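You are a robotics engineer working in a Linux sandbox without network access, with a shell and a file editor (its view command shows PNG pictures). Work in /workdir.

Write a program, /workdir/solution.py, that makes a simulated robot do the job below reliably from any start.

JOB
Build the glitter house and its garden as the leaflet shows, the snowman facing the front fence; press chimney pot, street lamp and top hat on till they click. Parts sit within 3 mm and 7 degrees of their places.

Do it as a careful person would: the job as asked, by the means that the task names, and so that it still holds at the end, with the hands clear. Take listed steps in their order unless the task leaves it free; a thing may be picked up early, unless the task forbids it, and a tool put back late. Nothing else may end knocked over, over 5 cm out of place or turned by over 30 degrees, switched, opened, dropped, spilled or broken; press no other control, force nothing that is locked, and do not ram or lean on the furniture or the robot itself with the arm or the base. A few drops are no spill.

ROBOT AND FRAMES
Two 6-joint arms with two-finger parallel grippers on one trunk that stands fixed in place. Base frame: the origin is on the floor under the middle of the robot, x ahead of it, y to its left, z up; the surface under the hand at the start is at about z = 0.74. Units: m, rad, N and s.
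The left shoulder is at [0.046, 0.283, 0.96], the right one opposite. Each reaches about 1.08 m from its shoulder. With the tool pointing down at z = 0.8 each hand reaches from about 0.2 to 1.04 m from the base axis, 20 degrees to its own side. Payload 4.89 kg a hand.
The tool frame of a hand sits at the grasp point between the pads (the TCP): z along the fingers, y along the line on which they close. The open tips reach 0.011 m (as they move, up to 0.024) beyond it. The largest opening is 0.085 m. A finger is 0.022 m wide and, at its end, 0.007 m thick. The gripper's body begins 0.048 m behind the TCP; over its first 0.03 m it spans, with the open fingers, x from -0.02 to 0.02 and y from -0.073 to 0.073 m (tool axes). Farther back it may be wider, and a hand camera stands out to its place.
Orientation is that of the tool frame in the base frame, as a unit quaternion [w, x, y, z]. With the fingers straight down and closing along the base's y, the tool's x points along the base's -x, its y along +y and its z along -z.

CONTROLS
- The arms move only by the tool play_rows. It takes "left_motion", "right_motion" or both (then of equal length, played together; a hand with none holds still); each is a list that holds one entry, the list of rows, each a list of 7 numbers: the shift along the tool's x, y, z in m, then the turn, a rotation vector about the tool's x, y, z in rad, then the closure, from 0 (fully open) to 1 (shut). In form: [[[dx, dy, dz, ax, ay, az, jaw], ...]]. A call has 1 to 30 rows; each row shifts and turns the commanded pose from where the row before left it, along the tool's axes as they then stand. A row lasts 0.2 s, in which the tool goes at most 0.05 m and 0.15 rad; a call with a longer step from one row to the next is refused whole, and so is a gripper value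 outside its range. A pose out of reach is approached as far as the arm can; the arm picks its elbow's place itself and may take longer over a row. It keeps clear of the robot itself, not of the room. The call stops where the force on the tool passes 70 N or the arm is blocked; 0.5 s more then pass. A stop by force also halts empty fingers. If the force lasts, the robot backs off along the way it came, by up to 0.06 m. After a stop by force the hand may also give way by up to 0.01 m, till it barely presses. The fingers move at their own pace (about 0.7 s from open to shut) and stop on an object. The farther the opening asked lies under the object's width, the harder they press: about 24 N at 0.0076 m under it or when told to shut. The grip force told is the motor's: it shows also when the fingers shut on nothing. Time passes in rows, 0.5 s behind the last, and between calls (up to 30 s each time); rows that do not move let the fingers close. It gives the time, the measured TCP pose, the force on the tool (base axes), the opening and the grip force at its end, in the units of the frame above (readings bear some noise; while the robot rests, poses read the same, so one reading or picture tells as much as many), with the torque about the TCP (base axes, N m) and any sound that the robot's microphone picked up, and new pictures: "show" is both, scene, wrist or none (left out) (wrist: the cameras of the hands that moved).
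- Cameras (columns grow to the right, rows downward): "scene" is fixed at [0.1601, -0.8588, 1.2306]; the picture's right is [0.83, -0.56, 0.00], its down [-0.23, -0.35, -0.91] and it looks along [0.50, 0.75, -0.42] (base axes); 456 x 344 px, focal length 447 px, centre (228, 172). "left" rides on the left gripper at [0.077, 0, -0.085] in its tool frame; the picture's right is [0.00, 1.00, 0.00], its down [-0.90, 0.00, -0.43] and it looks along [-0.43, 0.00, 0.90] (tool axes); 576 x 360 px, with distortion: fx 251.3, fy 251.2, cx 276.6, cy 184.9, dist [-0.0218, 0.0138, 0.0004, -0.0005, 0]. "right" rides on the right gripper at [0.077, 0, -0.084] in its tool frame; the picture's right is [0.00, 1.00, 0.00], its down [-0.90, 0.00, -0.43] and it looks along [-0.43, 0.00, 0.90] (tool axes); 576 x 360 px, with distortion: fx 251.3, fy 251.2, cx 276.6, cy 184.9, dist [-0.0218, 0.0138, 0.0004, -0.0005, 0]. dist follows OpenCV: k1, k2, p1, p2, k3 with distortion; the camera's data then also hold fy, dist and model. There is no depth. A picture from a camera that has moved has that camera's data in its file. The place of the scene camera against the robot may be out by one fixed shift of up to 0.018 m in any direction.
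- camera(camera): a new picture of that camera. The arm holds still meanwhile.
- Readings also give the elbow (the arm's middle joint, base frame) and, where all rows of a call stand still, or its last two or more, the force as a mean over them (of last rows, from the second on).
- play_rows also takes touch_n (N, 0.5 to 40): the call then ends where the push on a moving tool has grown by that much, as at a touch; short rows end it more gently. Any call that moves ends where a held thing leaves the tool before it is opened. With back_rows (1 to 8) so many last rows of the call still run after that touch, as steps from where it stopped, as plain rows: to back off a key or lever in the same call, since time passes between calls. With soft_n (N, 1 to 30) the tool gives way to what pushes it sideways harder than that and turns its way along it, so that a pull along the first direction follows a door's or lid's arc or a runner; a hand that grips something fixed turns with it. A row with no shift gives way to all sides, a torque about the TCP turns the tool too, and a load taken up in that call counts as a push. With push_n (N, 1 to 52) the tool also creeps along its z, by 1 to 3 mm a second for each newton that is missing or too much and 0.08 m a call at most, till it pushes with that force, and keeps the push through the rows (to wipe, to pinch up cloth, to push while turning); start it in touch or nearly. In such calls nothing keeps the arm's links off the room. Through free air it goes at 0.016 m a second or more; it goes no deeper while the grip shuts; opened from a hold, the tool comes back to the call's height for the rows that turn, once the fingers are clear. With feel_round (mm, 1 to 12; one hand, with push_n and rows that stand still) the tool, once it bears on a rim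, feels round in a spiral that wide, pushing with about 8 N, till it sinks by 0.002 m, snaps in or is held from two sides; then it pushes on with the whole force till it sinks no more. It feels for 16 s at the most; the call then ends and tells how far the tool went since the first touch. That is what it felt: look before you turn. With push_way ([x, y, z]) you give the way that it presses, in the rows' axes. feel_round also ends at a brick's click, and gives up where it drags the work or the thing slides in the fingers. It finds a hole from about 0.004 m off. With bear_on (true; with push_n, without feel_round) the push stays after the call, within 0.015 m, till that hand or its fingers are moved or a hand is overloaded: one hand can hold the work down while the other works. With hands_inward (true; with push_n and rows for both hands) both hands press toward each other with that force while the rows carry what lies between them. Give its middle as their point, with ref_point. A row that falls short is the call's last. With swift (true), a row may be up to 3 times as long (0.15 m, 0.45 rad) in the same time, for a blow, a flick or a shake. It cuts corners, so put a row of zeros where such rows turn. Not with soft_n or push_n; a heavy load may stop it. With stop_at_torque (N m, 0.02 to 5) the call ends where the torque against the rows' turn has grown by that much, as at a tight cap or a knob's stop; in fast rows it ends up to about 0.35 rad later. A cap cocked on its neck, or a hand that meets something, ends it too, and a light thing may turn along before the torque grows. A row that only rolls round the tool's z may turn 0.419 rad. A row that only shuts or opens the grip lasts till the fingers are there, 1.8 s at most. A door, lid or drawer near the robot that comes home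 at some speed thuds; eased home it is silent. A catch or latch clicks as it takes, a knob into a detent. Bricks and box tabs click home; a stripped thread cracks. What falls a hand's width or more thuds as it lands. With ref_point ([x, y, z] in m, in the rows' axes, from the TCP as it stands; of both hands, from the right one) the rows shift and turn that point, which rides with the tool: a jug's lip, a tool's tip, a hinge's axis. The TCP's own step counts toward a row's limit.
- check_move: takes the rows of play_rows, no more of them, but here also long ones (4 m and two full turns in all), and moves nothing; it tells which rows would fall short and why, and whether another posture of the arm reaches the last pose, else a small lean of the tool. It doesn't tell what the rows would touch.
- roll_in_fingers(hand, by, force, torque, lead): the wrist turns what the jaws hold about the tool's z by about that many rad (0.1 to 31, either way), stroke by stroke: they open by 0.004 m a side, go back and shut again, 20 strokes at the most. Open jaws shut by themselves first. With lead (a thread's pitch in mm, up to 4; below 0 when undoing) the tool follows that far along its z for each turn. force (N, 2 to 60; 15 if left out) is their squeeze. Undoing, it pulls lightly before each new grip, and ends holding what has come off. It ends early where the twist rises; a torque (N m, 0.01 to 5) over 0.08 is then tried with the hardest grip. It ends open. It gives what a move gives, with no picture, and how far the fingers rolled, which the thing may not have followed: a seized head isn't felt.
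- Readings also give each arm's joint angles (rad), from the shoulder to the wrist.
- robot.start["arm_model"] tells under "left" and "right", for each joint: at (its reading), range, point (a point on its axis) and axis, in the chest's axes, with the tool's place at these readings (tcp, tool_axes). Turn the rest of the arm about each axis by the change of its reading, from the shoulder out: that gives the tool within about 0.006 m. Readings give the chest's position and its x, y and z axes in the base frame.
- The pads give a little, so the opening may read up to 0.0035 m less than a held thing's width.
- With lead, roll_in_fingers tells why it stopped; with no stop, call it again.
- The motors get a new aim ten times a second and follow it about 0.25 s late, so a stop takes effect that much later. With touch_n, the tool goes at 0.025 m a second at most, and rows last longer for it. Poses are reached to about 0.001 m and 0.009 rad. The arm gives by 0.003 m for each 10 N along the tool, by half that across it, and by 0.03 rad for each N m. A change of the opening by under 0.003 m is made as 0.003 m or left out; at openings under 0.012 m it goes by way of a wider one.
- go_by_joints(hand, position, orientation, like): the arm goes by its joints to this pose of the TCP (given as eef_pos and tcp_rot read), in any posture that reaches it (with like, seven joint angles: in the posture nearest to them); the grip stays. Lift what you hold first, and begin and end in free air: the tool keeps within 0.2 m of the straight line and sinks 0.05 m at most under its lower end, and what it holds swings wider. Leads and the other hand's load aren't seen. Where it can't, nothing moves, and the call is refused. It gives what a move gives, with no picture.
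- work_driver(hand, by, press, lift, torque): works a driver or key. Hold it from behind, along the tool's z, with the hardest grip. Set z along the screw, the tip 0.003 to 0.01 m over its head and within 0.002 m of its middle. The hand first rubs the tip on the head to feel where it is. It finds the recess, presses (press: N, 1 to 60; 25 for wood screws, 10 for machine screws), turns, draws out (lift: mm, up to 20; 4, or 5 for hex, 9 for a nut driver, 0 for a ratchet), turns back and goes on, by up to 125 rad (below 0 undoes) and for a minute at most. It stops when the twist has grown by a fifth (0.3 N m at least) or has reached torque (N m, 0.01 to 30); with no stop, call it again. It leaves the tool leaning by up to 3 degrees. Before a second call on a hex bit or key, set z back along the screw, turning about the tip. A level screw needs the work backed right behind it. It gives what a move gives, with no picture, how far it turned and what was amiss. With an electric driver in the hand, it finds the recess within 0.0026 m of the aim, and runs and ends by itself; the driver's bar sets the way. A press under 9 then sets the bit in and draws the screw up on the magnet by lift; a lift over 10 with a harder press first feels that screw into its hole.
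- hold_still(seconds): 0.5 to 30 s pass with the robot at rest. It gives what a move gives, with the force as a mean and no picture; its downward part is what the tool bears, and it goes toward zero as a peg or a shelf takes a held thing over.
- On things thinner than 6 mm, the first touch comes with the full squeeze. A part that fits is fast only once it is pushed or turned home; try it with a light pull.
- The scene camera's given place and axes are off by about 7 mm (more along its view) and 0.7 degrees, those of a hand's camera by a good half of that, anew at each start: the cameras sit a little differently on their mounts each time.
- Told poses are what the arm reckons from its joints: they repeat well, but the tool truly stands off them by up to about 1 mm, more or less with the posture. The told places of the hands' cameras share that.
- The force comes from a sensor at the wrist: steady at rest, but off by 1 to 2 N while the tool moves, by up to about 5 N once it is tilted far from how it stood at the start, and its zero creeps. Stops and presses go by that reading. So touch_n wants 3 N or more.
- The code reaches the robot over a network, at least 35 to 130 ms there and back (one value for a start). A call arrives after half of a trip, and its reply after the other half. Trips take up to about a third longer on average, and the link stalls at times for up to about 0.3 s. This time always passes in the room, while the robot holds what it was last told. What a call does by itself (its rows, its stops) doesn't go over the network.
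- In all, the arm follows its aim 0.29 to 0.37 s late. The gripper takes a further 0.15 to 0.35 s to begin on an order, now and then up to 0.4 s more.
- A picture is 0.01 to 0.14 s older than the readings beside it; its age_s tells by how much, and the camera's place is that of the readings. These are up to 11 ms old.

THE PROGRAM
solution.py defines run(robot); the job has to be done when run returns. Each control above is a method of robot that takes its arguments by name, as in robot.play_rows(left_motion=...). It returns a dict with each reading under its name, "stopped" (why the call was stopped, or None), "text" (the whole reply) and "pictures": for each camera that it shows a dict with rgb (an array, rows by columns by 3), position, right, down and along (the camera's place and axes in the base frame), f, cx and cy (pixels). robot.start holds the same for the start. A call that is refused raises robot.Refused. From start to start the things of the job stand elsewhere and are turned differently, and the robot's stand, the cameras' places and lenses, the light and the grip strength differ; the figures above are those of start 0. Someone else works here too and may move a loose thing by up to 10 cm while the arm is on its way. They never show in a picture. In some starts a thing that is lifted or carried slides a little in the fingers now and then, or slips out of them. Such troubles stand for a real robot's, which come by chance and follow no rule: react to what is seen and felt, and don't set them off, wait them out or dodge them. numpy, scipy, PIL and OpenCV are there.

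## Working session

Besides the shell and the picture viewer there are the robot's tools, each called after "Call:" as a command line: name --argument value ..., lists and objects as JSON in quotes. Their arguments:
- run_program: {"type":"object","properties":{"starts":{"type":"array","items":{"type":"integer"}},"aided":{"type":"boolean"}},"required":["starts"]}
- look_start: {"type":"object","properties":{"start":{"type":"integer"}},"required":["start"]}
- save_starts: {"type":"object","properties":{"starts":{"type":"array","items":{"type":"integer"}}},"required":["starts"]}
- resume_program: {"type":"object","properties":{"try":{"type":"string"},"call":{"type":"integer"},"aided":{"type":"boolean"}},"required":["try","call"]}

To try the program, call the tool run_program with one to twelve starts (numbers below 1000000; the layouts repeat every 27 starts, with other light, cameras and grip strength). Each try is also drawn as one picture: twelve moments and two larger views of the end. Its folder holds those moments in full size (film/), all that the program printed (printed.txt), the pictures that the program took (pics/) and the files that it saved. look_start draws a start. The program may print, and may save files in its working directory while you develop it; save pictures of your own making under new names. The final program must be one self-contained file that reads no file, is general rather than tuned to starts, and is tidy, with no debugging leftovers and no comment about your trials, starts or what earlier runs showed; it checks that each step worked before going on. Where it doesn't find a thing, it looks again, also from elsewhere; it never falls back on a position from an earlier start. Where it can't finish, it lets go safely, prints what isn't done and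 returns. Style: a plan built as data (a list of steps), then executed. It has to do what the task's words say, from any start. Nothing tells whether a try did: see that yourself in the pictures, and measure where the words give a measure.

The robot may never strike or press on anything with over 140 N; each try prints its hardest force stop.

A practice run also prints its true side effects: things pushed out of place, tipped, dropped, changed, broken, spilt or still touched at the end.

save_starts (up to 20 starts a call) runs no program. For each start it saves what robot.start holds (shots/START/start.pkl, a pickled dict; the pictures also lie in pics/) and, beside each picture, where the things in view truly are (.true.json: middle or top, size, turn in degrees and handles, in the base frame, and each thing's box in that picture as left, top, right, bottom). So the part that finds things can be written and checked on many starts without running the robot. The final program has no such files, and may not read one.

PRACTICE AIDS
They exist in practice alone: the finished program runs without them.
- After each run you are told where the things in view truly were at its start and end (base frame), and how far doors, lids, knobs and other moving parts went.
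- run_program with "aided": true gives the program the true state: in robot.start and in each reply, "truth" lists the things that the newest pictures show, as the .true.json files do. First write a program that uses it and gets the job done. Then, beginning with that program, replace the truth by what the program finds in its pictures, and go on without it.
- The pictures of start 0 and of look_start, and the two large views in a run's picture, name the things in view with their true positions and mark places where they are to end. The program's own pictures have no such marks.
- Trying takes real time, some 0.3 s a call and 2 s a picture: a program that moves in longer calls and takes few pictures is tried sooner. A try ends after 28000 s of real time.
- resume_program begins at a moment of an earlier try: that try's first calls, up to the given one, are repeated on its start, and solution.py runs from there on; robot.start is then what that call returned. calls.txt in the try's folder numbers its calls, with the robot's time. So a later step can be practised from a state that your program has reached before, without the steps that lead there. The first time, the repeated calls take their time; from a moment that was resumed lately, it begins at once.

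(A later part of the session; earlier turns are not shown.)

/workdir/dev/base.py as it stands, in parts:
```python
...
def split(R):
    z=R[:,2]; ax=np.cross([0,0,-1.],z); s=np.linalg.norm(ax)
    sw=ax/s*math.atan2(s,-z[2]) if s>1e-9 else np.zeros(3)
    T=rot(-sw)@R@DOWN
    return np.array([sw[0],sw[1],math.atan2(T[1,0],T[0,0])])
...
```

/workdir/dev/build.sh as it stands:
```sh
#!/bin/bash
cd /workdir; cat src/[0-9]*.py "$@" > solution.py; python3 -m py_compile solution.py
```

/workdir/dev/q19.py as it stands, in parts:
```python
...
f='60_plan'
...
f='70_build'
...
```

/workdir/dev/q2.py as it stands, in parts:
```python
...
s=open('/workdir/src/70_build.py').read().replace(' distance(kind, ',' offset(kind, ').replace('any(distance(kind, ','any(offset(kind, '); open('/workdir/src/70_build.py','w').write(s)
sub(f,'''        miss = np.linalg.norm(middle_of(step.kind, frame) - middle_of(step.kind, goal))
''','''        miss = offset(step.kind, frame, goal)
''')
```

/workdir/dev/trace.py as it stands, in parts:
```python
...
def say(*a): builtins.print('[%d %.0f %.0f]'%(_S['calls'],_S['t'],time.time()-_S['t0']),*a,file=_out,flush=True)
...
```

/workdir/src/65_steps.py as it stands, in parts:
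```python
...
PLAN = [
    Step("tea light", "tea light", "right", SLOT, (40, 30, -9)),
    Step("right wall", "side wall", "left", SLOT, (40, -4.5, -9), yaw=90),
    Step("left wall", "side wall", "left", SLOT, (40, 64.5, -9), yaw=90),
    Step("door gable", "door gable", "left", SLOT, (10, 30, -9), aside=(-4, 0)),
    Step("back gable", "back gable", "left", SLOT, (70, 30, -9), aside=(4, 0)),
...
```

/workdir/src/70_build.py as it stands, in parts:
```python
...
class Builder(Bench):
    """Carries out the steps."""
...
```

Call:
run_program --starts '[62,63,64,65,66,67,68,69,70,71,72,73]'

```text
start 62: the program ran to its end; ended at 1542 s after 696 calls; force stops 0; side effects: none; picture: runs/046_start62/film.png
truly, at the start (base frame, m): side wall middle [0.586, 0.255, 0.778], turned -90.0 degrees; side wall middle [0.516, 0.255, 0.778], turned -90.0 degrees; back gable middle [0.586, 0.162, 0.798], turned -90.0 degrees; door gable middle [0.516, 0.162, 0.798], turned -90.0 degrees; garden gate middle [0.446, 0.162, 0.772], turned -90.0 degrees; picket fence middle [0.446, 0.255, 0.769], turned -90.0 degrees; picket fence middle [0.446, 0.34, 0.769], turned -90.0 degrees; picket fence middle [0.516, 0.34, 0.769], turned -90.0 degrees; picket fence middle [0.586, 0.34, 0.769], turned -90.0 degrees; small glitter tree middle [0.485, -0.309, 0.762], turned -39.0 degrees; small glitter tree middle [0.382, -0.452, 0.777], turned -46.0 degrees; tall glitter tree middle [0.586, -0.38, 0.783], turned -90.0 degrees; battery tea light middle [0.435, -0.222, 0.769], turned -50.0 degrees; glitter roof middle [0.551, -0.257, 0.788], turned 115.0 degrees; snowman middle [0.454, -0.299, 0.778], turned -38.0 degrees; chimney pot middle [0.385, -0.346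, 0.757], turned 132.0 degrees
truly, at the end (base frame, m): side wall middle [0.551, -0.045, 0.782], turned -180.0 degrees; back gable middle [0.581, -0.01, 0.802], turned -90.0 degrees; door gable middle [0.521, -0.01, 0.802], turned -90.0 degrees; garden gate middle [0.447, -0.01, 0.776], turned -90.0 degrees; picket fence middle [0.447, -0.124, 0.773], turned -90.0 degrees; picket fence middle [0.447, -0.064, 0.773], turned -90.0 degrees; picket fence middle [0.447, 0.043, 0.773], turned 90.0 degrees; picket fence middle [0.483, -0.167, 0.773], turned -180.0 degrees; small glitter tree middle [0.507, 0.056, 0.781], turned -60.0 degrees; small glitter tree middle [0.576, -0.151, 0.781], turned 1.0 degrees; tall glitter tree middle [0.575, -0.091, 0.787], turned -2.0 degrees; glitter roof middle [0.551, -0.01, 0.842], turned -90.0 degrees; snowman middle [0.507, -0.117, 0.782], turned -91.0 degrees; chimney pot middle [0.551, -0.01, 0.882], turned 132.0 degrees; street lamp middle [0.483, -0.055, 0.799], turned 180.0 degrees; top hat middle [0.507, -0.117, 0.813], turned 19.0 degrees
The house and its garden are built.

start 63: the program ran to its end; ended at 1856 s after 787 calls; force stops 0; side effects: none; picture: runs/046_start63/film.png
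truly, at the start (base frame, m): side wall middle [0.736, 0.305, 0.778], turned -90.0 degrees; side wall middle [0.666, 0.305, 0.778], turned -90.0 degrees; back gable middle [0.736, 0.212, 0.798], turned -90.0 degrees; door gable middle [0.666, 0.212, 0.798], turned -90.0 degrees; garden gate middle [0.596, 0.212, 0.772], turned -90.0 degrees; picket fence middle [0.596, 0.305, 0.769], turned -90.0 degrees; picket fence middle [0.596, 0.39, 0.769], turned -90.0 degrees; picket fence middle [0.666, 0.39, 0.769], turned -90.0 degrees; picket fence middle [0.736, 0.39, 0.769], turned -90.0 degrees; small glitter tree middle [0.533, -0.198, 0.777], turned -97.0 degrees; small glitter tree middle [0.54, -0.308, 0.777], turned 34.0 degrees; tall glitter tree middle [0.729, -0.437, 0.774], turned 180.0 degrees; battery tea light middle [0.608, -0.206, 0.769], turned -25.0 degrees; glitter roof middle [0.708, -0.222, 0.788], turned -90.0 degrees; snowman middle [0.601, -0.26, 0.778], turned -90.0 degrees; chimney pot middle [0.558, -0.403, 0.757], turned -4.0 degrees
truly, at the end (base frame, m): side wall middle [0.701, 0.005, 0.782], turned -180.0 degrees; back gable middle [0.731, 0.039, 0.802], turned -90.0 degrees; door gable middle [0.671, 0.039, 0.802], turned -90.0 degrees; garden gate middle [0.597, 0.039, 0.776], turned 90.0 degrees; picket fence middle [0.597, -0.074, 0.773], turned -90.0 degrees; picket fence middle [0.597, -0.015, 0.773], turned 90.0 degrees; picket fence middle [0.597, 0.093, 0.773], turned 91.0 degrees; picket fence middle [0.633, -0.118, 0.773], turned 180.0 degrees; small glitter tree middle [0.725, -0.101, 0.781], turned -50.0 degrees; small glitter tree middle [0.657, 0.105, 0.781], turned -28.0 degrees; tall glitter tree middle [0.725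, -0.041, 0.787], turned -42.0 degrees; glitter roof middle [0.702, 0.039, 0.842], turned 90.0 degrees; snowman middle [0.657, -0.067, 0.782], turned -90.0 degrees; chimney pot middle [0.702, 0.039, 0.882], turned -6.0 degrees; street lamp middle [0.633, -0.005, 0.799], turned 159.0 degrees; top hat middle [0.657, -0.067, 0.813], turned -153.0 degrees
left wall: the part left the left hand
top hat: the part left the right hand
top hat: the part left the right hand
The house and its garden are built.

start 64: the program ran to its end; ended at 1537 s after 692 calls; force stops 0; side effects: none; picture: runs/046_start64/film.png
truly, at the start (base frame, m): side wall middle [0.636, 0.355, 0.778], turned -90.0 degrees; side wall middle [0.566, 0.355, 0.778], turned -90.0 degrees; back gable middle [0.636, 0.262, 0.798], turned -90.0 degrees; door gable middle [0.566, 0.262, 0.798], turned -90.0 degrees; garden gate middle [0.496, 0.262, 0.772], turned -90.0 degrees; picket fence middle [0.496, 0.355, 0.769], turned -90.0 degrees; picket fence middle [0.496, 0.44, 0.769], turned -90.0 degrees; picket fence middle [0.566, 0.44, 0.769], turned -90.0 degrees; picket fence middle [0.636, 0.44, 0.769], turned -90.0 degrees; small glitter tree middle [0.438, -0.216, 0.777], turned -57.0 degrees; small glitter tree middle [0.43, -0.278, 0.777], turned -76.0 degrees; tall glitter tree middle [0.637, -0.356, 0.783], turned -96.0 degrees; battery tea light middle [0.452, -0.118, 0.769], turned 177.0 degrees; glitter roof middle [0.608, -0.172, 0.788], turned -90.0 degrees; snowman middle [0.503, -0.244, 0.778], turned -107.0 degrees; chimney pot middle [0.442, -0.374, 0.757], turned -90.0 degrees
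truly, at the end (base frame, m): side wall middle [0.601, 0.054, 0.782], turned -180.0 degrees; back gable middle [0.631, 0.089, 0.802], turned -90.0 degrees; door gable middle [0.571, 0.089, 0.802], turned -90.0 degrees; garden gate middle [0.497, 0.089, 0.776], turned 90.0 degrees; picket fence middle [0.497, -0.024, 0.773], turned 90.0 degrees; picket fence middle [0.497, 0.143, 0.773], turned 90.0 degrees; picket fence middle [0.497, 0.035, 0.773], turned 90.0 degrees; picket fence middle [0.533, -0.068, 0.773], turned 0.0 degrees; small glitter tree middle [0.557, 0.155, 0.781], turned -121.0 degrees; small glitter tree middle [0.625, -0.051, 0.781], turned -60.0 degrees; tall glitter tree middle [0.625, 0.009, 0.787], turned -9.0 degrees; glitter roof middle [0.601, 0.089, 0.842], turned 90.0 degrees; snowman middle [0.557, -0.017, 0.782], turned -90.0 degrees; chimney pot middle [0.601, 0.089, 0.882], turned -93.0 degrees; street lamp middle [0.533, 0.045, 0.799], turned -157.0 degrees; top hat middle [0.557, -0.017, 0.813], turned 105.0 degrees
The house and its garden are built.

start 65: the program ran to its end; ended at 1867 s after 814 calls; force stops 0; side effects: none; picture: runs/046_start65/film.png
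truly, at the start (base frame, m): side wall middle [0.586, 0.355, 0.778], turned -90.0 degrees; side wall middle [0.516, 0.355, 0.778], turned -90.0 degrees; back gable middle [0.586, 0.262, 0.798], turned -90.0 degrees; door gable middle [0.516, 0.262, 0.798], turned -90.0 degrees; garden gate middle [0.446, 0.262, 0.772], turned -90.0 degrees; picket fence middle [0.446, 0.355, 0.769], turned -90.0 degrees; picket fence middle [0.446, 0.44, 0.769], turned -90.0 degrees; picket fence middle [0.516, 0.44, 0.769], turned -90.0 degrees; picket fence middle [0.586, 0.44, 0.769], turned -90.0 degrees; small glitter tree middle [0.516, -0.28, 0.777], turned -90.0 degrees; small glitter tree middle [0.509, -0.362, 0.777], turned 93.0 degrees; tall glitter tree middle [0.456, -0.361, 0.783], turned -2.0 degrees; battery tea light middle [0.418, -0.128, 0.769], turned 171.0 degrees; glitter roof middle [0.558, -0.172, 0.788], turned -90.0 degrees; snowman middle [0.451, -0.21, 0.778], turned -90.0 degrees; chimney pot middle [0.614, -0.398, 0.747], turned -174.0 degrees
truly, at the end (base frame, m): side wall middle [0.552, 0.055, 0.782], turned -180.0 degrees; back gable middle [0.582, 0.089, 0.802], turned -90.0 degrees; door gable middle [0.522, 0.09, 0.802], turned -90.0 degrees; garden gate middle [0.448, 0.089, 0.776], turned 90.0 degrees; picket fence middle [0.448, 0.036, 0.773], turned -90.0 degrees; picket fence middle [0.448, 0.144, 0.773], turned 90.0 degrees; picket fence middle [0.448, -0.023, 0.773], turned -90.0 degrees; picket fence middle [0.484, -0.068, 0.773], turned 180.0 degrees; small glitter tree middle [0.575, -0.051, 0.781], turned -48.0 degrees; small glitter tree middle [0.508, 0.155, 0.781], turned 33.0 degrees; tall glitter tree middle [0.576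, 0.009, 0.787], turned 78.0 degrees; glitter roof middle [0.551, 0.089, 0.842], turned 90.0 degrees; snowman middle [0.508, -0.017, 0.782], turned -91.0 degrees; chimney pot middle [0.551, 0.089, 0.882], turned 90.0 degrees; street lamp middle [0.484, 0.045, 0.799], turned 78.0 degrees; top hat middle [0.508, -0.017, 0.813], turned 165.0 degrees
chimney pot: it has been moved
street lamp: there is no room to take it
street lamp: the part left the right hand
middle fence: the part left the left hand
The house and its garden are built.

start 66: the program ran to its end; ended at 1562 s after 701 calls; force stops 0; side effects: none; picture: runs/046_start66/film.png
truly, at the start (base frame, m): side wall middle [0.736, 0.255, 0.778], turned -90.0 degrees; side wall middle [0.666, 0.255, 0.778], turned -90.0 degrees; back gable middle [0.736, 0.162, 0.798], turned -90.0 degrees; door gable middle [0.666, 0.162, 0.798], turned -90.0 degrees; garden gate middle [0.596, 0.162, 0.772], turned -90.0 degrees; picket fence middle [0.596, 0.255, 0.769], turned -90.0 degrees; picket fence middle [0.596, 0.34, 0.769], turned -90.0 degrees; picket fence middle [0.666, 0.34, 0.769], turned -90.0 degrees; picket fence middle [0.736, 0.34, 0.769], turned -90.0 degrees; small glitter tree middle [0.673, -0.457, 0.762], turned 154.0 degrees; small glitter tree middle [0.725, -0.557, 0.753], turned 165.0 degrees; tall glitter tree middle [0.736, -0.38, 0.783], turned -90.0 degrees; battery tea light middle [0.64, -0.232, 0.769], turned -36.0 degrees; glitter roof middle [0.735, -0.277, 0.788], turned 86.0 degrees; snowman middle [0.601, -0.31, 0.778], turned -90.0 degrees; chimney pot middle [0.747, -0.426, 0.757], turned -62.0 degrees
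truly, at the end (base frame, m): side wall middle [0.701, -0.045, 0.782], turned 180.0 degrees; back gable middle [0.731, -0.011, 0.802], turned -90.0 degrees; door gable middle [0.671, -0.011, 0.802], turned -90.0 degrees; garden gate middle [0.597, -0.011, 0.776], turned 90.0 degrees; picket fence middle [0.597, -0.124, 0.773], turned -90.0 degrees; picket fence middle [0.597, 0.043, 0.773], turned 90.0 degrees; picket fence middle [0.597, -0.065, 0.773], turned 90.0 degrees; picket fence middle [0.633, -0.168, 0.773], turned 0.0 degrees; small glitter tree middle [0.725, -0.151, 0.781], turned -30.0 degrees; small glitter tree middle [0.657, 0.055, 0.781], turned -120.0 degrees; tall glitter tree middle [0.725, -0.091, 0.787], turned -2.0 degrees; glitter roof middle [0.701, -0.011, 0.842], turned 90.0 degrees; snowman middle [0.657, -0.117, 0.782], turned -90.0 degrees; chimney pot middle [0.701, -0.011, 0.882], turned -148.0 degrees; street lamp middle [0.633, -0.055, 0.799], turned -27.0 degrees; top hat middle [0.657, -0.117, 0.813], turned -128.0 degrees
The house and its garden are built.

start 67: the program ran to its end; ended at 1752 s after 788 calls; force stops 0; side effects: none; picture: runs/046_start67/film.png
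truly, at the start (base frame, m): side wall middle [0.636, 0.305, 0.778], turned -90.0 degrees; side wall middle [0.566, 0.305, 0.778], turned -90.0 degrees; back gable middle [0.636, 0.212, 0.798], turned -90.0 degrees; door gable middle [0.566, 0.212, 0.798], turned -90.0 degrees; garden gate middle [0.496, 0.212, 0.772], turned -90.0 degrees; picket fence middle [0.496, 0.305, 0.769], turned -90.0 degrees; picket fence middle [0.496, 0.39, 0.769], turned -90.0 degrees; picket fence middle [0.566, 0.39, 0.769], turned -90.0 degrees; picket fence middle [0.636, 0.39, 0.769], turned -90.0 degrees; small glitter tree middle [0.474, -0.419, 0.777], turned 59.0 degrees; small glitter tree middle [0.528, -0.407, 0.777], turned -84.0 degrees; tall glitter tree middle [0.636, -0.33, 0.783], turned -90.0 degrees; battery tea light middle [0.455, -0.197, 0.769], turned -173.0 degrees; glitter roof middle [0.608, -0.222, 0.788], turned -90.0 degrees; snowman middle [0.509, -0.272, 0.778], turned 52.0 degrees; chimney pot middle [0.451, -0.342, 0.757], turned 26.0 degrees
truly, at the end (base frame, m): side wall middle [0.6, 0.006, 0.782], turned 0.0 degrees; back gable middle [0.63, 0.04, 0.802], turned -90.0 degrees; door gable middle [0.57, 0.04, 0.802], turned -90.0 degrees; garden gate middle [0.496, 0.039, 0.776], turned -90.0 degrees; picket fence middle [0.496, -0.073, 0.773], turned 90.0 degrees; picket fence middle [0.496, -0.015, 0.773], turned -90.0 degrees; picket fence middle [0.496, 0.094, 0.773], turned 91.0 degrees; picket fence middle [0.533, -0.117, 0.773], turned 0.0 degrees; small glitter tree middle [0.556, 0.106, 0.781], turned -13.0 degrees; small glitter tree middle [0.625, -0.1, 0.781], turned -43.0 degrees; tall glitter tree middle [0.625, -0.04,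 0.787], turned -2.0 degrees; glitter roof middle [0.601, 0.04, 0.842], turned 90.0 degrees; snowman middle [0.557, -0.066, 0.782], turned -90.0 degrees; chimney pot middle [0.601, 0.04, 0.882], turned 24.0 degrees; street lamp middle [0.532, -0.005, 0.799], turned 156.0 degrees; top hat middle [0.557, -0.066, 0.813], turned -129.0 degrees
The house and its garden are built.

start 68: the program ran to its end; ended at 1739 s after 722 calls; force stops 0; side effects: none; picture: runs/046_start68/film.png
truly, at the start (base frame, m): side wall middle [0.736, 0.305, 0.778], turned -90.0 degrees; side wall middle [0.666, 0.305, 0.778], turned -90.0 degrees; back gable middle [0.736, 0.212, 0.798], turned -90.0 degrees; door gable middle [0.666, 0.212, 0.798], turned -90.0 degrees; garden gate middle [0.596, 0.212, 0.772], turned -90.0 degrees; picket fence middle [0.596, 0.305, 0.769], turned -90.0 degrees; picket fence middle [0.596, 0.39, 0.769], turned -90.0 degrees; picket fence middle [0.666, 0.39, 0.769], turned -90.0 degrees; picket fence middle [0.736, 0.39, 0.769], turned -90.0 degrees; small glitter tree middle [0.543, -0.179, 0.777], turned -173.0 degrees; small glitter tree middle [0.612, -0.376, 0.777], turned -121.0 degrees; tall glitter tree middle [0.736, -0.33, 0.783], turned -90.0 degrees; battery tea light middle [0.618, -0.176, 0.769], turned 26.0 degrees; glitter roof middle [0.708, -0.222, 0.788], turned -90.0 degrees; snowman middle [0.601, -0.26, 0.778], turned -90.0 degrees; chimney pot middle [0.763, -0.418, 0.757], turned -146.0 degrees
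truly, at the end (base frame, m): side wall middle [0.701, 0.004, 0.782], turned 180.0 degrees; back gable middle [0.731, 0.039, 0.802], turned -90.0 degrees; door gable middle [0.671, 0.039, 0.802], turned -90.0 degrees; garden gate middle [0.597, 0.039, 0.776], turned -90.0 degrees; picket fence middle [0.597, -0.074, 0.773], turned 90.0 degrees; picket fence middle [0.597, -0.015, 0.773], turned 90.0 degrees; picket fence middle [0.597, 0.093, 0.773], turned 90.0 degrees; picket fence middle [0.633, -0.118, 0.773], turned 0.0 degrees; small glitter tree middle [0.725, -0.101, 0.781], turned -123.0 degrees; small glitter tree middle [0.657, 0.105, 0.781], turned -160.0 degrees; tall glitter tree middle [0.725, -0.041, 0.787], turned -4.0 degrees; glitter roof middle [0.701, 0.039, 0.842], turned 90.0 degrees; snowman middle [0.657, -0.067, 0.782], turned -90.0 degrees; chimney pot middle [0.701, 0.039, 0.882], turned -145.0 degrees; street lamp middle [0.633, -0.005, 0.799], turned 152.0 degrees; top hat middle [0.657, -0.067, 0.813], turned -33.0 degrees
side fence: the part left the left hand
The house and its garden are built.

start 69: the program ran to its end; ended at 1526 s after 663 calls; force stops 0; side effects: none; picture: runs/046_start69/film.png
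truly, at the start (base frame, m): side wall middle [0.636, 0.405, 0.778], turned -90.0 degrees; side wall middle [0.566, 0.405, 0.778], turned -90.0 degrees; back gable middle [0.636, 0.312, 0.798], turned -90.0 degrees; door gable middle [0.566, 0.312, 0.798], turned -90.0 degrees; garden gate middle [0.496, 0.312, 0.772], turned -90.0 degrees; picket fence middle [0.496, 0.405, 0.769], turned -90.0 degrees; picket fence middle [0.496, 0.49, 0.769], turned -90.0 degrees; picket fence middle [0.566, 0.49, 0.769], turned -90.0 degrees; picket fence middle [0.636, 0.49, 0.769], turned -90.0 degrees; small glitter tree middle [0.444, -0.109, 0.777], turned -122.0 degrees; small glitter tree middle [0.432, -0.018, 0.777], turned 109.0 degrees; tall glitter tree middle [0.471, -0.299, 0.783], turned -109.0 degrees; battery tea light middle [0.501, -0.092, 0.769], turned -90.0 degrees; glitter roof middle [0.608, -0.122, 0.788], turned -90.0 degrees; snowman middle [0.501, -0.16, 0.778], turned -90.0 degrees; chimney pot middle [0.43, -0.216, 0.757], turned 17.0 degrees
truly, at the end (base frame, m): side wall middle [0.601, 0.105, 0.782], turned 0.0 degrees; back gable middle [0.631, 0.139, 0.802], turned -90.0 degrees; door gable middle [0.571, 0.139, 0.802], turned -90.0 degrees; garden gate middle [0.497, 0.139, 0.776], turned -90.0 degrees; picket fence middle [0.497, 0.026, 0.773], turned -90.0 degrees; picket fence middle [0.497, 0.193, 0.773], turned 90.0 degrees; picket fence middle [0.497, 0.085, 0.773], turned -90.0 degrees; picket fence middle [0.533, -0.018, 0.773], turned 0.0 degrees; small glitter tree middle [0.556, 0.205, 0.781], turned 163.0 degrees; small glitter tree middle [0.625, -0.001, 0.781], turned 157.0 degrees; tall glitter tree middle [0.624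, 0.059, 0.787], turned -15.0 degrees; glitter roof middle [0.601, 0.139, 0.842], turned 90.0 degrees; snowman middle [0.556, 0.033, 0.782], turned -91.0 degrees; chimney pot middle [0.601, 0.139, 0.882], turned 50.0 degrees; street lamp middle [0.533, 0.095, 0.799], turned -63.0 degrees; top hat middle [0.556, 0.033, 0.813], turned 19.0 degrees
The house and its garden are built.

start 70: the program ran to its end; ended at 1578 s after 698 calls; force stops 0; side effects: none; picture: runs/046_start70/film.png
truly, at the start (base frame, m): side wall middle [0.736, 0.255, 0.778], turned -90.0 degrees; side wall middle [0.666, 0.255, 0.778], turned -90.0 degrees; back gable middle [0.736, 0.162, 0.798], turned -90.0 degrees; door gable middle [0.666, 0.162, 0.798], turned -90.0 degrees; garden gate middle [0.596, 0.162, 0.772], turned -90.0 degrees; picket fence middle [0.596, 0.255, 0.769], turned -90.0 degrees; picket fence middle [0.596, 0.34, 0.769], turned -90.0 degrees; picket fence middle [0.666, 0.34, 0.769], turned -90.0 degrees; picket fence middle [0.736, 0.34, 0.769], turned -90.0 degrees; small glitter tree middle [0.54, -0.394, 0.777], turned 157.0 degrees; small glitter tree middle [0.541, -0.157, 0.777], turned 139.0 degrees; tall glitter tree middle [0.547, -0.468, 0.783], turned 4.0 degrees; battery tea light middle [0.616, -0.258, 0.769], turned -134.0 degrees; glitter roof middle [0.741, -0.274, 0.784], turned 174.0 degrees; snowman middle [0.601, -0.31, 0.778], turned -90.0 degrees; chimney pot middle [0.55, -0.25, 0.757], turned 15.0 degrees
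truly, at the end (base frame, m): side wall middle [0.7, -0.044, 0.782], turned 180.0 degrees; back gable middle [0.73, -0.01, 0.802], turned -90.0 degrees; door gable middle [0.67, -0.01, 0.802], turned -90.0 degrees; garden gate middle [0.596, -0.01, 0.776], turned 90.0 degrees; picket fence middle [0.596, -0.123, 0.773], turned 90.0 degrees; picket fence middle [0.596, 0.044, 0.773], turned -90.0 degrees; picket fence middle [0.596, -0.064, 0.773], turned 90.0 degrees; picket fence middle [0.632, -0.167, 0.773], turned 180.0 degrees; small glitter tree middle [0.725, -0.15, 0.781], turned -150.0 degrees; small glitter tree middle [0.657, 0.056, 0.781], turned 78.0 degrees; tall glitter tree middle [0.724, -0.09, 0.787], turned 99.0 degrees; glitter roof middle [0.701, -0.01, 0.842], turned -90.0 degrees; snowman middle [0.657, -0.116, 0.782], turned -90.0 degrees; chimney pot middle [0.701, -0.01, 0.882], turned 18.0 degrees; street lamp middle [0.632, -0.054, 0.799], turned 175.0 degrees; top hat middle [0.657, -0.116, 0.813], turned 140.0 degrees
The house and its garden are built.

start 71: the program ran to its end; ended at 1626 s after 697 calls; force stops 0; side effects: none; picture: runs/046_start71/film.png
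truly, at the start (base frame, m): side wall middle [0.686, 0.255, 0.778], turned -90.0 degrees; side wall middle [0.616, 0.255, 0.778], turned -90.0 degrees; back gable middle [0.686, 0.162, 0.798], turned -90.0 degrees; door gable middle [0.616, 0.162, 0.798], turned -90.0 degrees; garden gate middle [0.546, 0.162, 0.772], turned -90.0 degrees; picket fence middle [0.546, 0.255, 0.769], turned -90.0 degrees; picket fence middle [0.546, 0.34, 0.769], turned -90.0 degrees; picket fence middle [0.616, 0.34, 0.769], turned -90.0 degrees; picket fence middle [0.686, 0.34, 0.769], turned -90.0 degrees; small glitter tree middle [0.564, -0.455, 0.762], turned 8.0 degrees; small glitter tree middle [0.488, -0.171, 0.777], turned 133.0 degrees; tall glitter tree middle [0.617, -0.446, 0.783], turned -107.0 degrees; battery tea light middle [0.574, -0.263, 0.769], turned -89.0 degrees; glitter roof middle [0.658, -0.272, 0.788], turned -90.0 degrees; snowman middle [0.551, -0.31, 0.778], turned -90.0 degrees; chimney pot middle [0.692, -0.414, 0.757], turned -94.0 degrees
truly, at the end (base frame, m): side wall middle [0.651, -0.044, 0.782], turned 0.0 degrees; back gable middle [0.681, -0.009, 0.802], turned -90.0 degrees; door gable middle [0.621, -0.01, 0.802], turned -90.0 degrees; garden gate middle [0.547, -0.01, 0.776], turned 90.0 degrees; picket fence middle [0.546, -0.064, 0.773], turned -90.0 degrees; picket fence middle [0.547, -0.123, 0.773], turned 90.0 degrees; picket fence middle [0.547, 0.044, 0.773], turned 90.0 degrees; picket fence middle [0.583, -0.167, 0.773], turned -180.0 degrees; small glitter tree middle [0.607, 0.057, 0.781], turned 30.0 degrees; small glitter tree middle [0.675, -0.149, 0.781], turned 176.0 degrees; tall glitter tree middle [0.675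, -0.089, 0.787], turned -14.0 degrees; glitter roof middle [0.65, -0.01, 0.842], turned -90.0 degrees; snowman middle [0.607, -0.116, 0.782], turned -90.0 degrees; street lamp middle [0.583, -0.054, 0.799], turned -152.0 degrees; top hat middle [0.607, -0.116, 0.813], turned -58.0 degrees; card offcut middle [0.525, 0.64, 0.741], turned -125.0 degrees
right fence: the part left the left hand
The house and its garden are built.

start 72: the program ran to its end; ended at 1613 s after 713 calls; force stops 0; side effects: none; picture: runs/046_start72/film.png
truly, at the start (base frame, m): side wall middle [0.736, 0.255, 0.778], turned -90.0 degrees; side wall middle [0.666, 0.255, 0.778], turned -90.0 degrees; back gable middle [0.736, 0.162, 0.798], turned -90.0 degrees; door gable middle [0.666, 0.162, 0.798], turned -90.0 degrees; garden gate middle [0.596, 0.162, 0.772], turned -90.0 degrees; picket fence middle [0.596, 0.255, 0.769], turned -90.0 degrees; picket fence middle [0.596, 0.34, 0.769], turned -90.0 degrees; picket fence middle [0.666, 0.34, 0.769], turned -90.0 degrees; picket fence middle [0.736, 0.34, 0.769], turned -90.0 degrees; small glitter tree middle [0.547, -0.389, 0.777], turned -112.0 degrees; small glitter tree middle [0.594, -0.55, 0.753], turned 157.0 degrees; tall glitter tree middle [0.736, -0.38, 0.783], turned -90.0 degrees; battery tea light middle [0.601, -0.242, 0.769], turned -90.0 degrees; glitter roof middle [0.708, -0.272, 0.788], turned -90.0 degrees; snowman middle [0.601, -0.31, 0.778], turned -90.0 degrees; chimney pot middle [0.692, -0.445, 0.757], turned -143.0 degrees
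truly, at the end (base frame, m): side wall middle [0.702, -0.045, 0.782], turned 180.0 degrees; back gable middle [0.732, -0.011, 0.802], turned -90.0 degrees; door gable middle [0.672, -0.011, 0.802], turned -90.0 degrees; garden gate middle [0.598, -0.01, 0.776], turned 90.0 degrees; picket fence middle [0.598, -0.124, 0.773], turned 90.0 degrees; picket fence middle [0.598, 0.044, 0.773], turned 90.0 degrees; picket fence middle [0.598, -0.065, 0.773], turned 90.0 degrees; picket fence middle [0.634, -0.168, 0.773], turned -180.0 degrees; small glitter tree middle [0.726, -0.151, 0.781], turned -65.0 degrees; small glitter tree middle [0.658, 0.055, 0.781], turned -90.0 degrees; tall glitter tree middle [0.726, -0.09, 0.787], turned -5.0 degrees; glitter roof middle [0.702, -0.011, 0.842], turned 90.0 degrees; snowman middle [0.658, -0.117, 0.782], turned -90.0 degrees; chimney pot middle [0.702, -0.011, 0.882], turned -158.0 degrees; street lamp middle [0.634, -0.055, 0.799], turned -118.0 degrees; top hat middle [0.658, -0.117, 0.813], turned -176.0 degrees
The house and its garden are built.

start 73: the program ran to its end; ended at 1529 s after 636 calls; force stops 0; side effects: none; picture: runs/046_start73/film.png
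truly, at the start (base frame, m): side wall middle [0.736, 0.405, 0.778], turned -90.0 degrees; side wall middle [0.666, 0.405, 0.778], turned -90.0 degrees; back gable middle [0.736, 0.312, 0.798], turned -90.0 degrees; door gable middle [0.666, 0.312, 0.798], turned -90.0 degrees; garden gate middle [0.596, 0.312, 0.772], turned -90.0 degrees; picket fence middle [0.596, 0.405, 0.769], turned -90.0 degrees; picket fence middle [0.596, 0.49, 0.769], turned -90.0 degrees; picket fence middle [0.666, 0.49, 0.769], turned -90.0 degrees; picket fence middle [0.736, 0.49, 0.769], turned -90.0 degrees; small glitter tree middle [0.621, -0.286, 0.777], turned 78.0 degrees; small glitter tree middle [0.546, -0.21, 0.777], turned 160.0 degrees; tall glitter tree middle [0.736, -0.23, 0.783], turned -90.0 degrees; battery tea light middle [0.564, -0.093, 0.769], turned -44.0 degrees; glitter roof middle [0.708, -0.122, 0.788], turned -90.0 degrees; snowman middle [0.6, -0.186, 0.778], turned 45.0 degrees; chimney pot middle [0.713, -0.321, 0.757], turned -141.0 degrees
truly, at the end (base frame, m): side wall middle [0.701, 0.105, 0.782], turned -180.0 degrees; back gable middle [0.73, 0.139, 0.802], turned -90.0 degrees; door gable middle [0.671, 0.139, 0.802], turned -90.0 degrees; garden gate middle [0.597, 0.139, 0.776], turned 90.0 degrees; picket fence middle [0.597, 0.026, 0.773], turned -90.0 degrees; picket fence middle [0.596, 0.193, 0.773], turned 90.0 degrees; picket fence middle [0.597, 0.085, 0.773], turned 90.0 degrees; picket fence middle [0.633, -0.018, 0.773], turned 180.0 degrees; small glitter tree middle [0.656, 0.206, 0.781], turned 19.0 degrees; small glitter tree middle [0.725, -0.001, 0.781], turned -155.0 degrees; tall glitter tree middle [0.725,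 0.059, 0.787], turned 62.0 degrees; glitter roof middle [0.701, 0.139, 0.842], turned -90.0 degrees; snowman middle [0.657, 0.033, 0.782], turned -90.0 degrees; chimney pot middle [0.701, 0.139, 0.882], turned -152.0 degrees; street lamp middle [0.633, 0.095, 0.799], turned 157.0 degrees; top hat middle [0.657, 0.033, 0.813], turned -96.0 degrees
The house and its garden are built.
```

View /workdir/runs/046_start71/film.png

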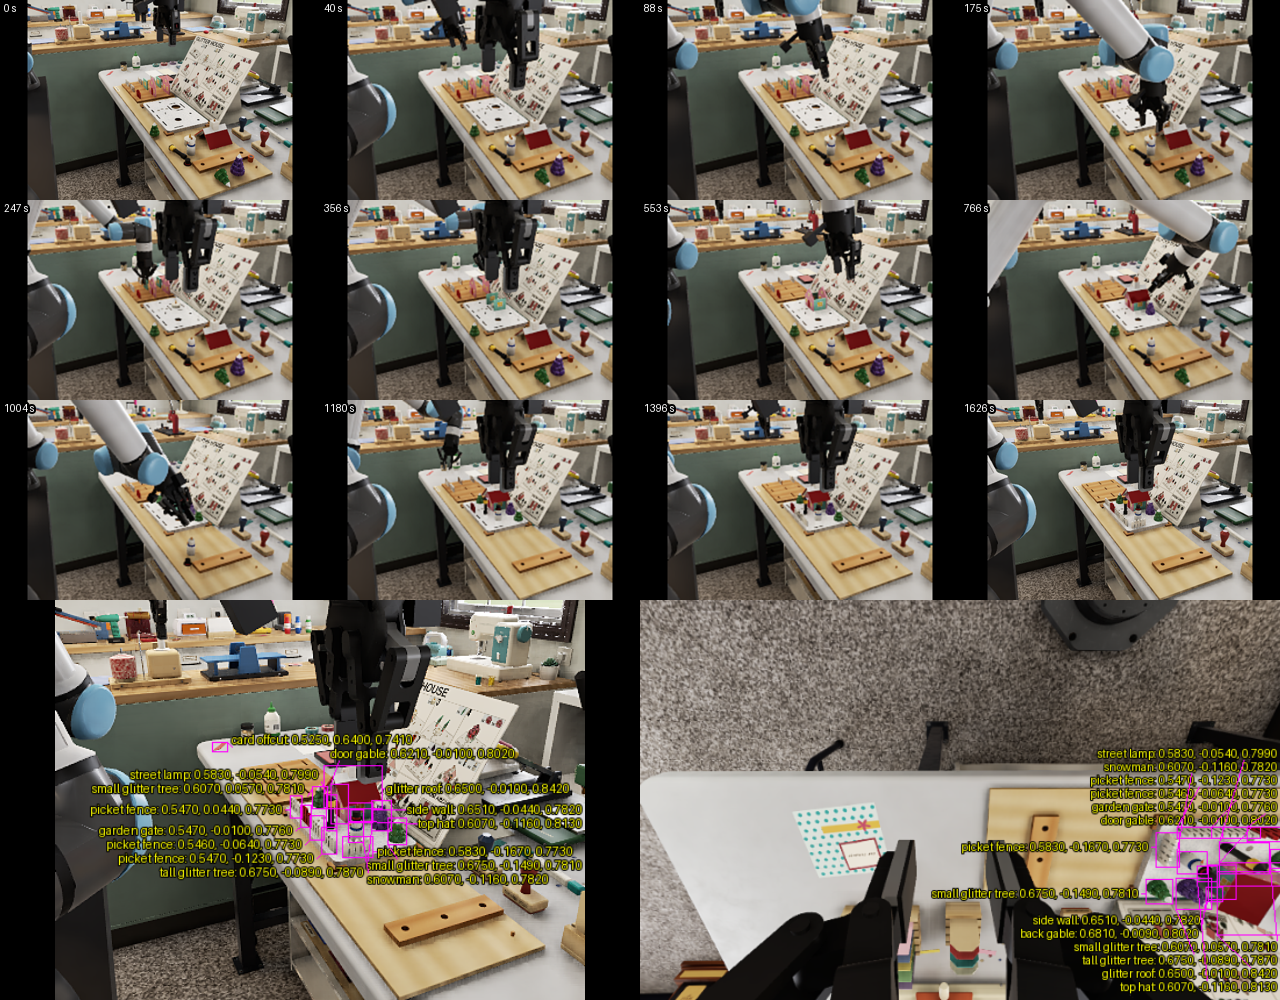

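```bash
cd /workdir; ls runs/046_start71 runs/046_start71/film; ls runs/046_start71/pics | tail -14
```

```text
runs/046_start71:
calls.txt
film
film.png
pics
printed.txt
solution.py

runs/046_start71/film:
00_0s.png
01_40s.png
02_88s.png
03_175s.png
04_247s.png
05_356s.png
06_553s.png
07_766s.png
08_1004s.png
09_1180s.png
10_1396s.png
11_1626s.png
738_right.json
738_right.png
740_right.json
740_right.png
745_right.json
745_right.png
747_right.json
747_right.png
749_right.json
749_right.png
751_right.json
751_right.png
753_right.json
753_right.png
```

```bash
cd /workdir; python3 - <<'EOF'
from PIL import Image
import glob
fs=sorted(glob.glob('runs/046_start71/pics/*_right.png'),key=lambda f:int(f.split('/')[-1].split('_')[0]))[-5:]
ims=[Image.open(f) for f in (fs[1],fs[2],fs[3],fs[4])]
W=Image.new('RGB',(1152,720))
for i,im in enumerate(ims): W.paste(im,((i%2)*576,(i//2)*360))
W.save('v/end71.png')
EOF
```

```text
(no output)
```

View /workdir/v/end71.png

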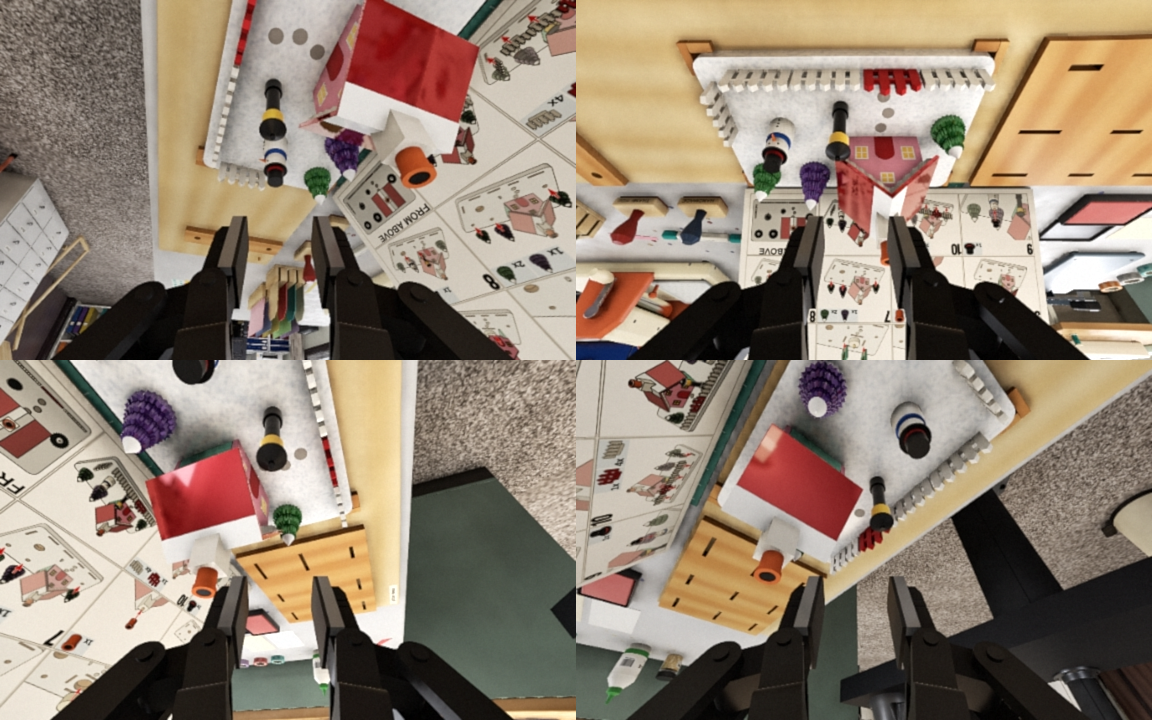

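```bash
cd /workdir; cat > dev/swap.py <<'EOF'

# experiment: some steps begin with the other hand
_SW={s.name:np.random.default_rng().random()<0.15 for s in PLAN}
_as=Builder.assign
def _assign(b,step,swap):
    was=b.sides[step.name]; _as(b,step,swap!=_SW[step.name])
    if was!=b.sides[step.name]: say('SWAP',step.name,b.sides[step.name])
Builder.assign=_assign
EOF
dev/build.sh dev/trace.py dev/slip.py dev/swap.py
```

```text
(no output)
```

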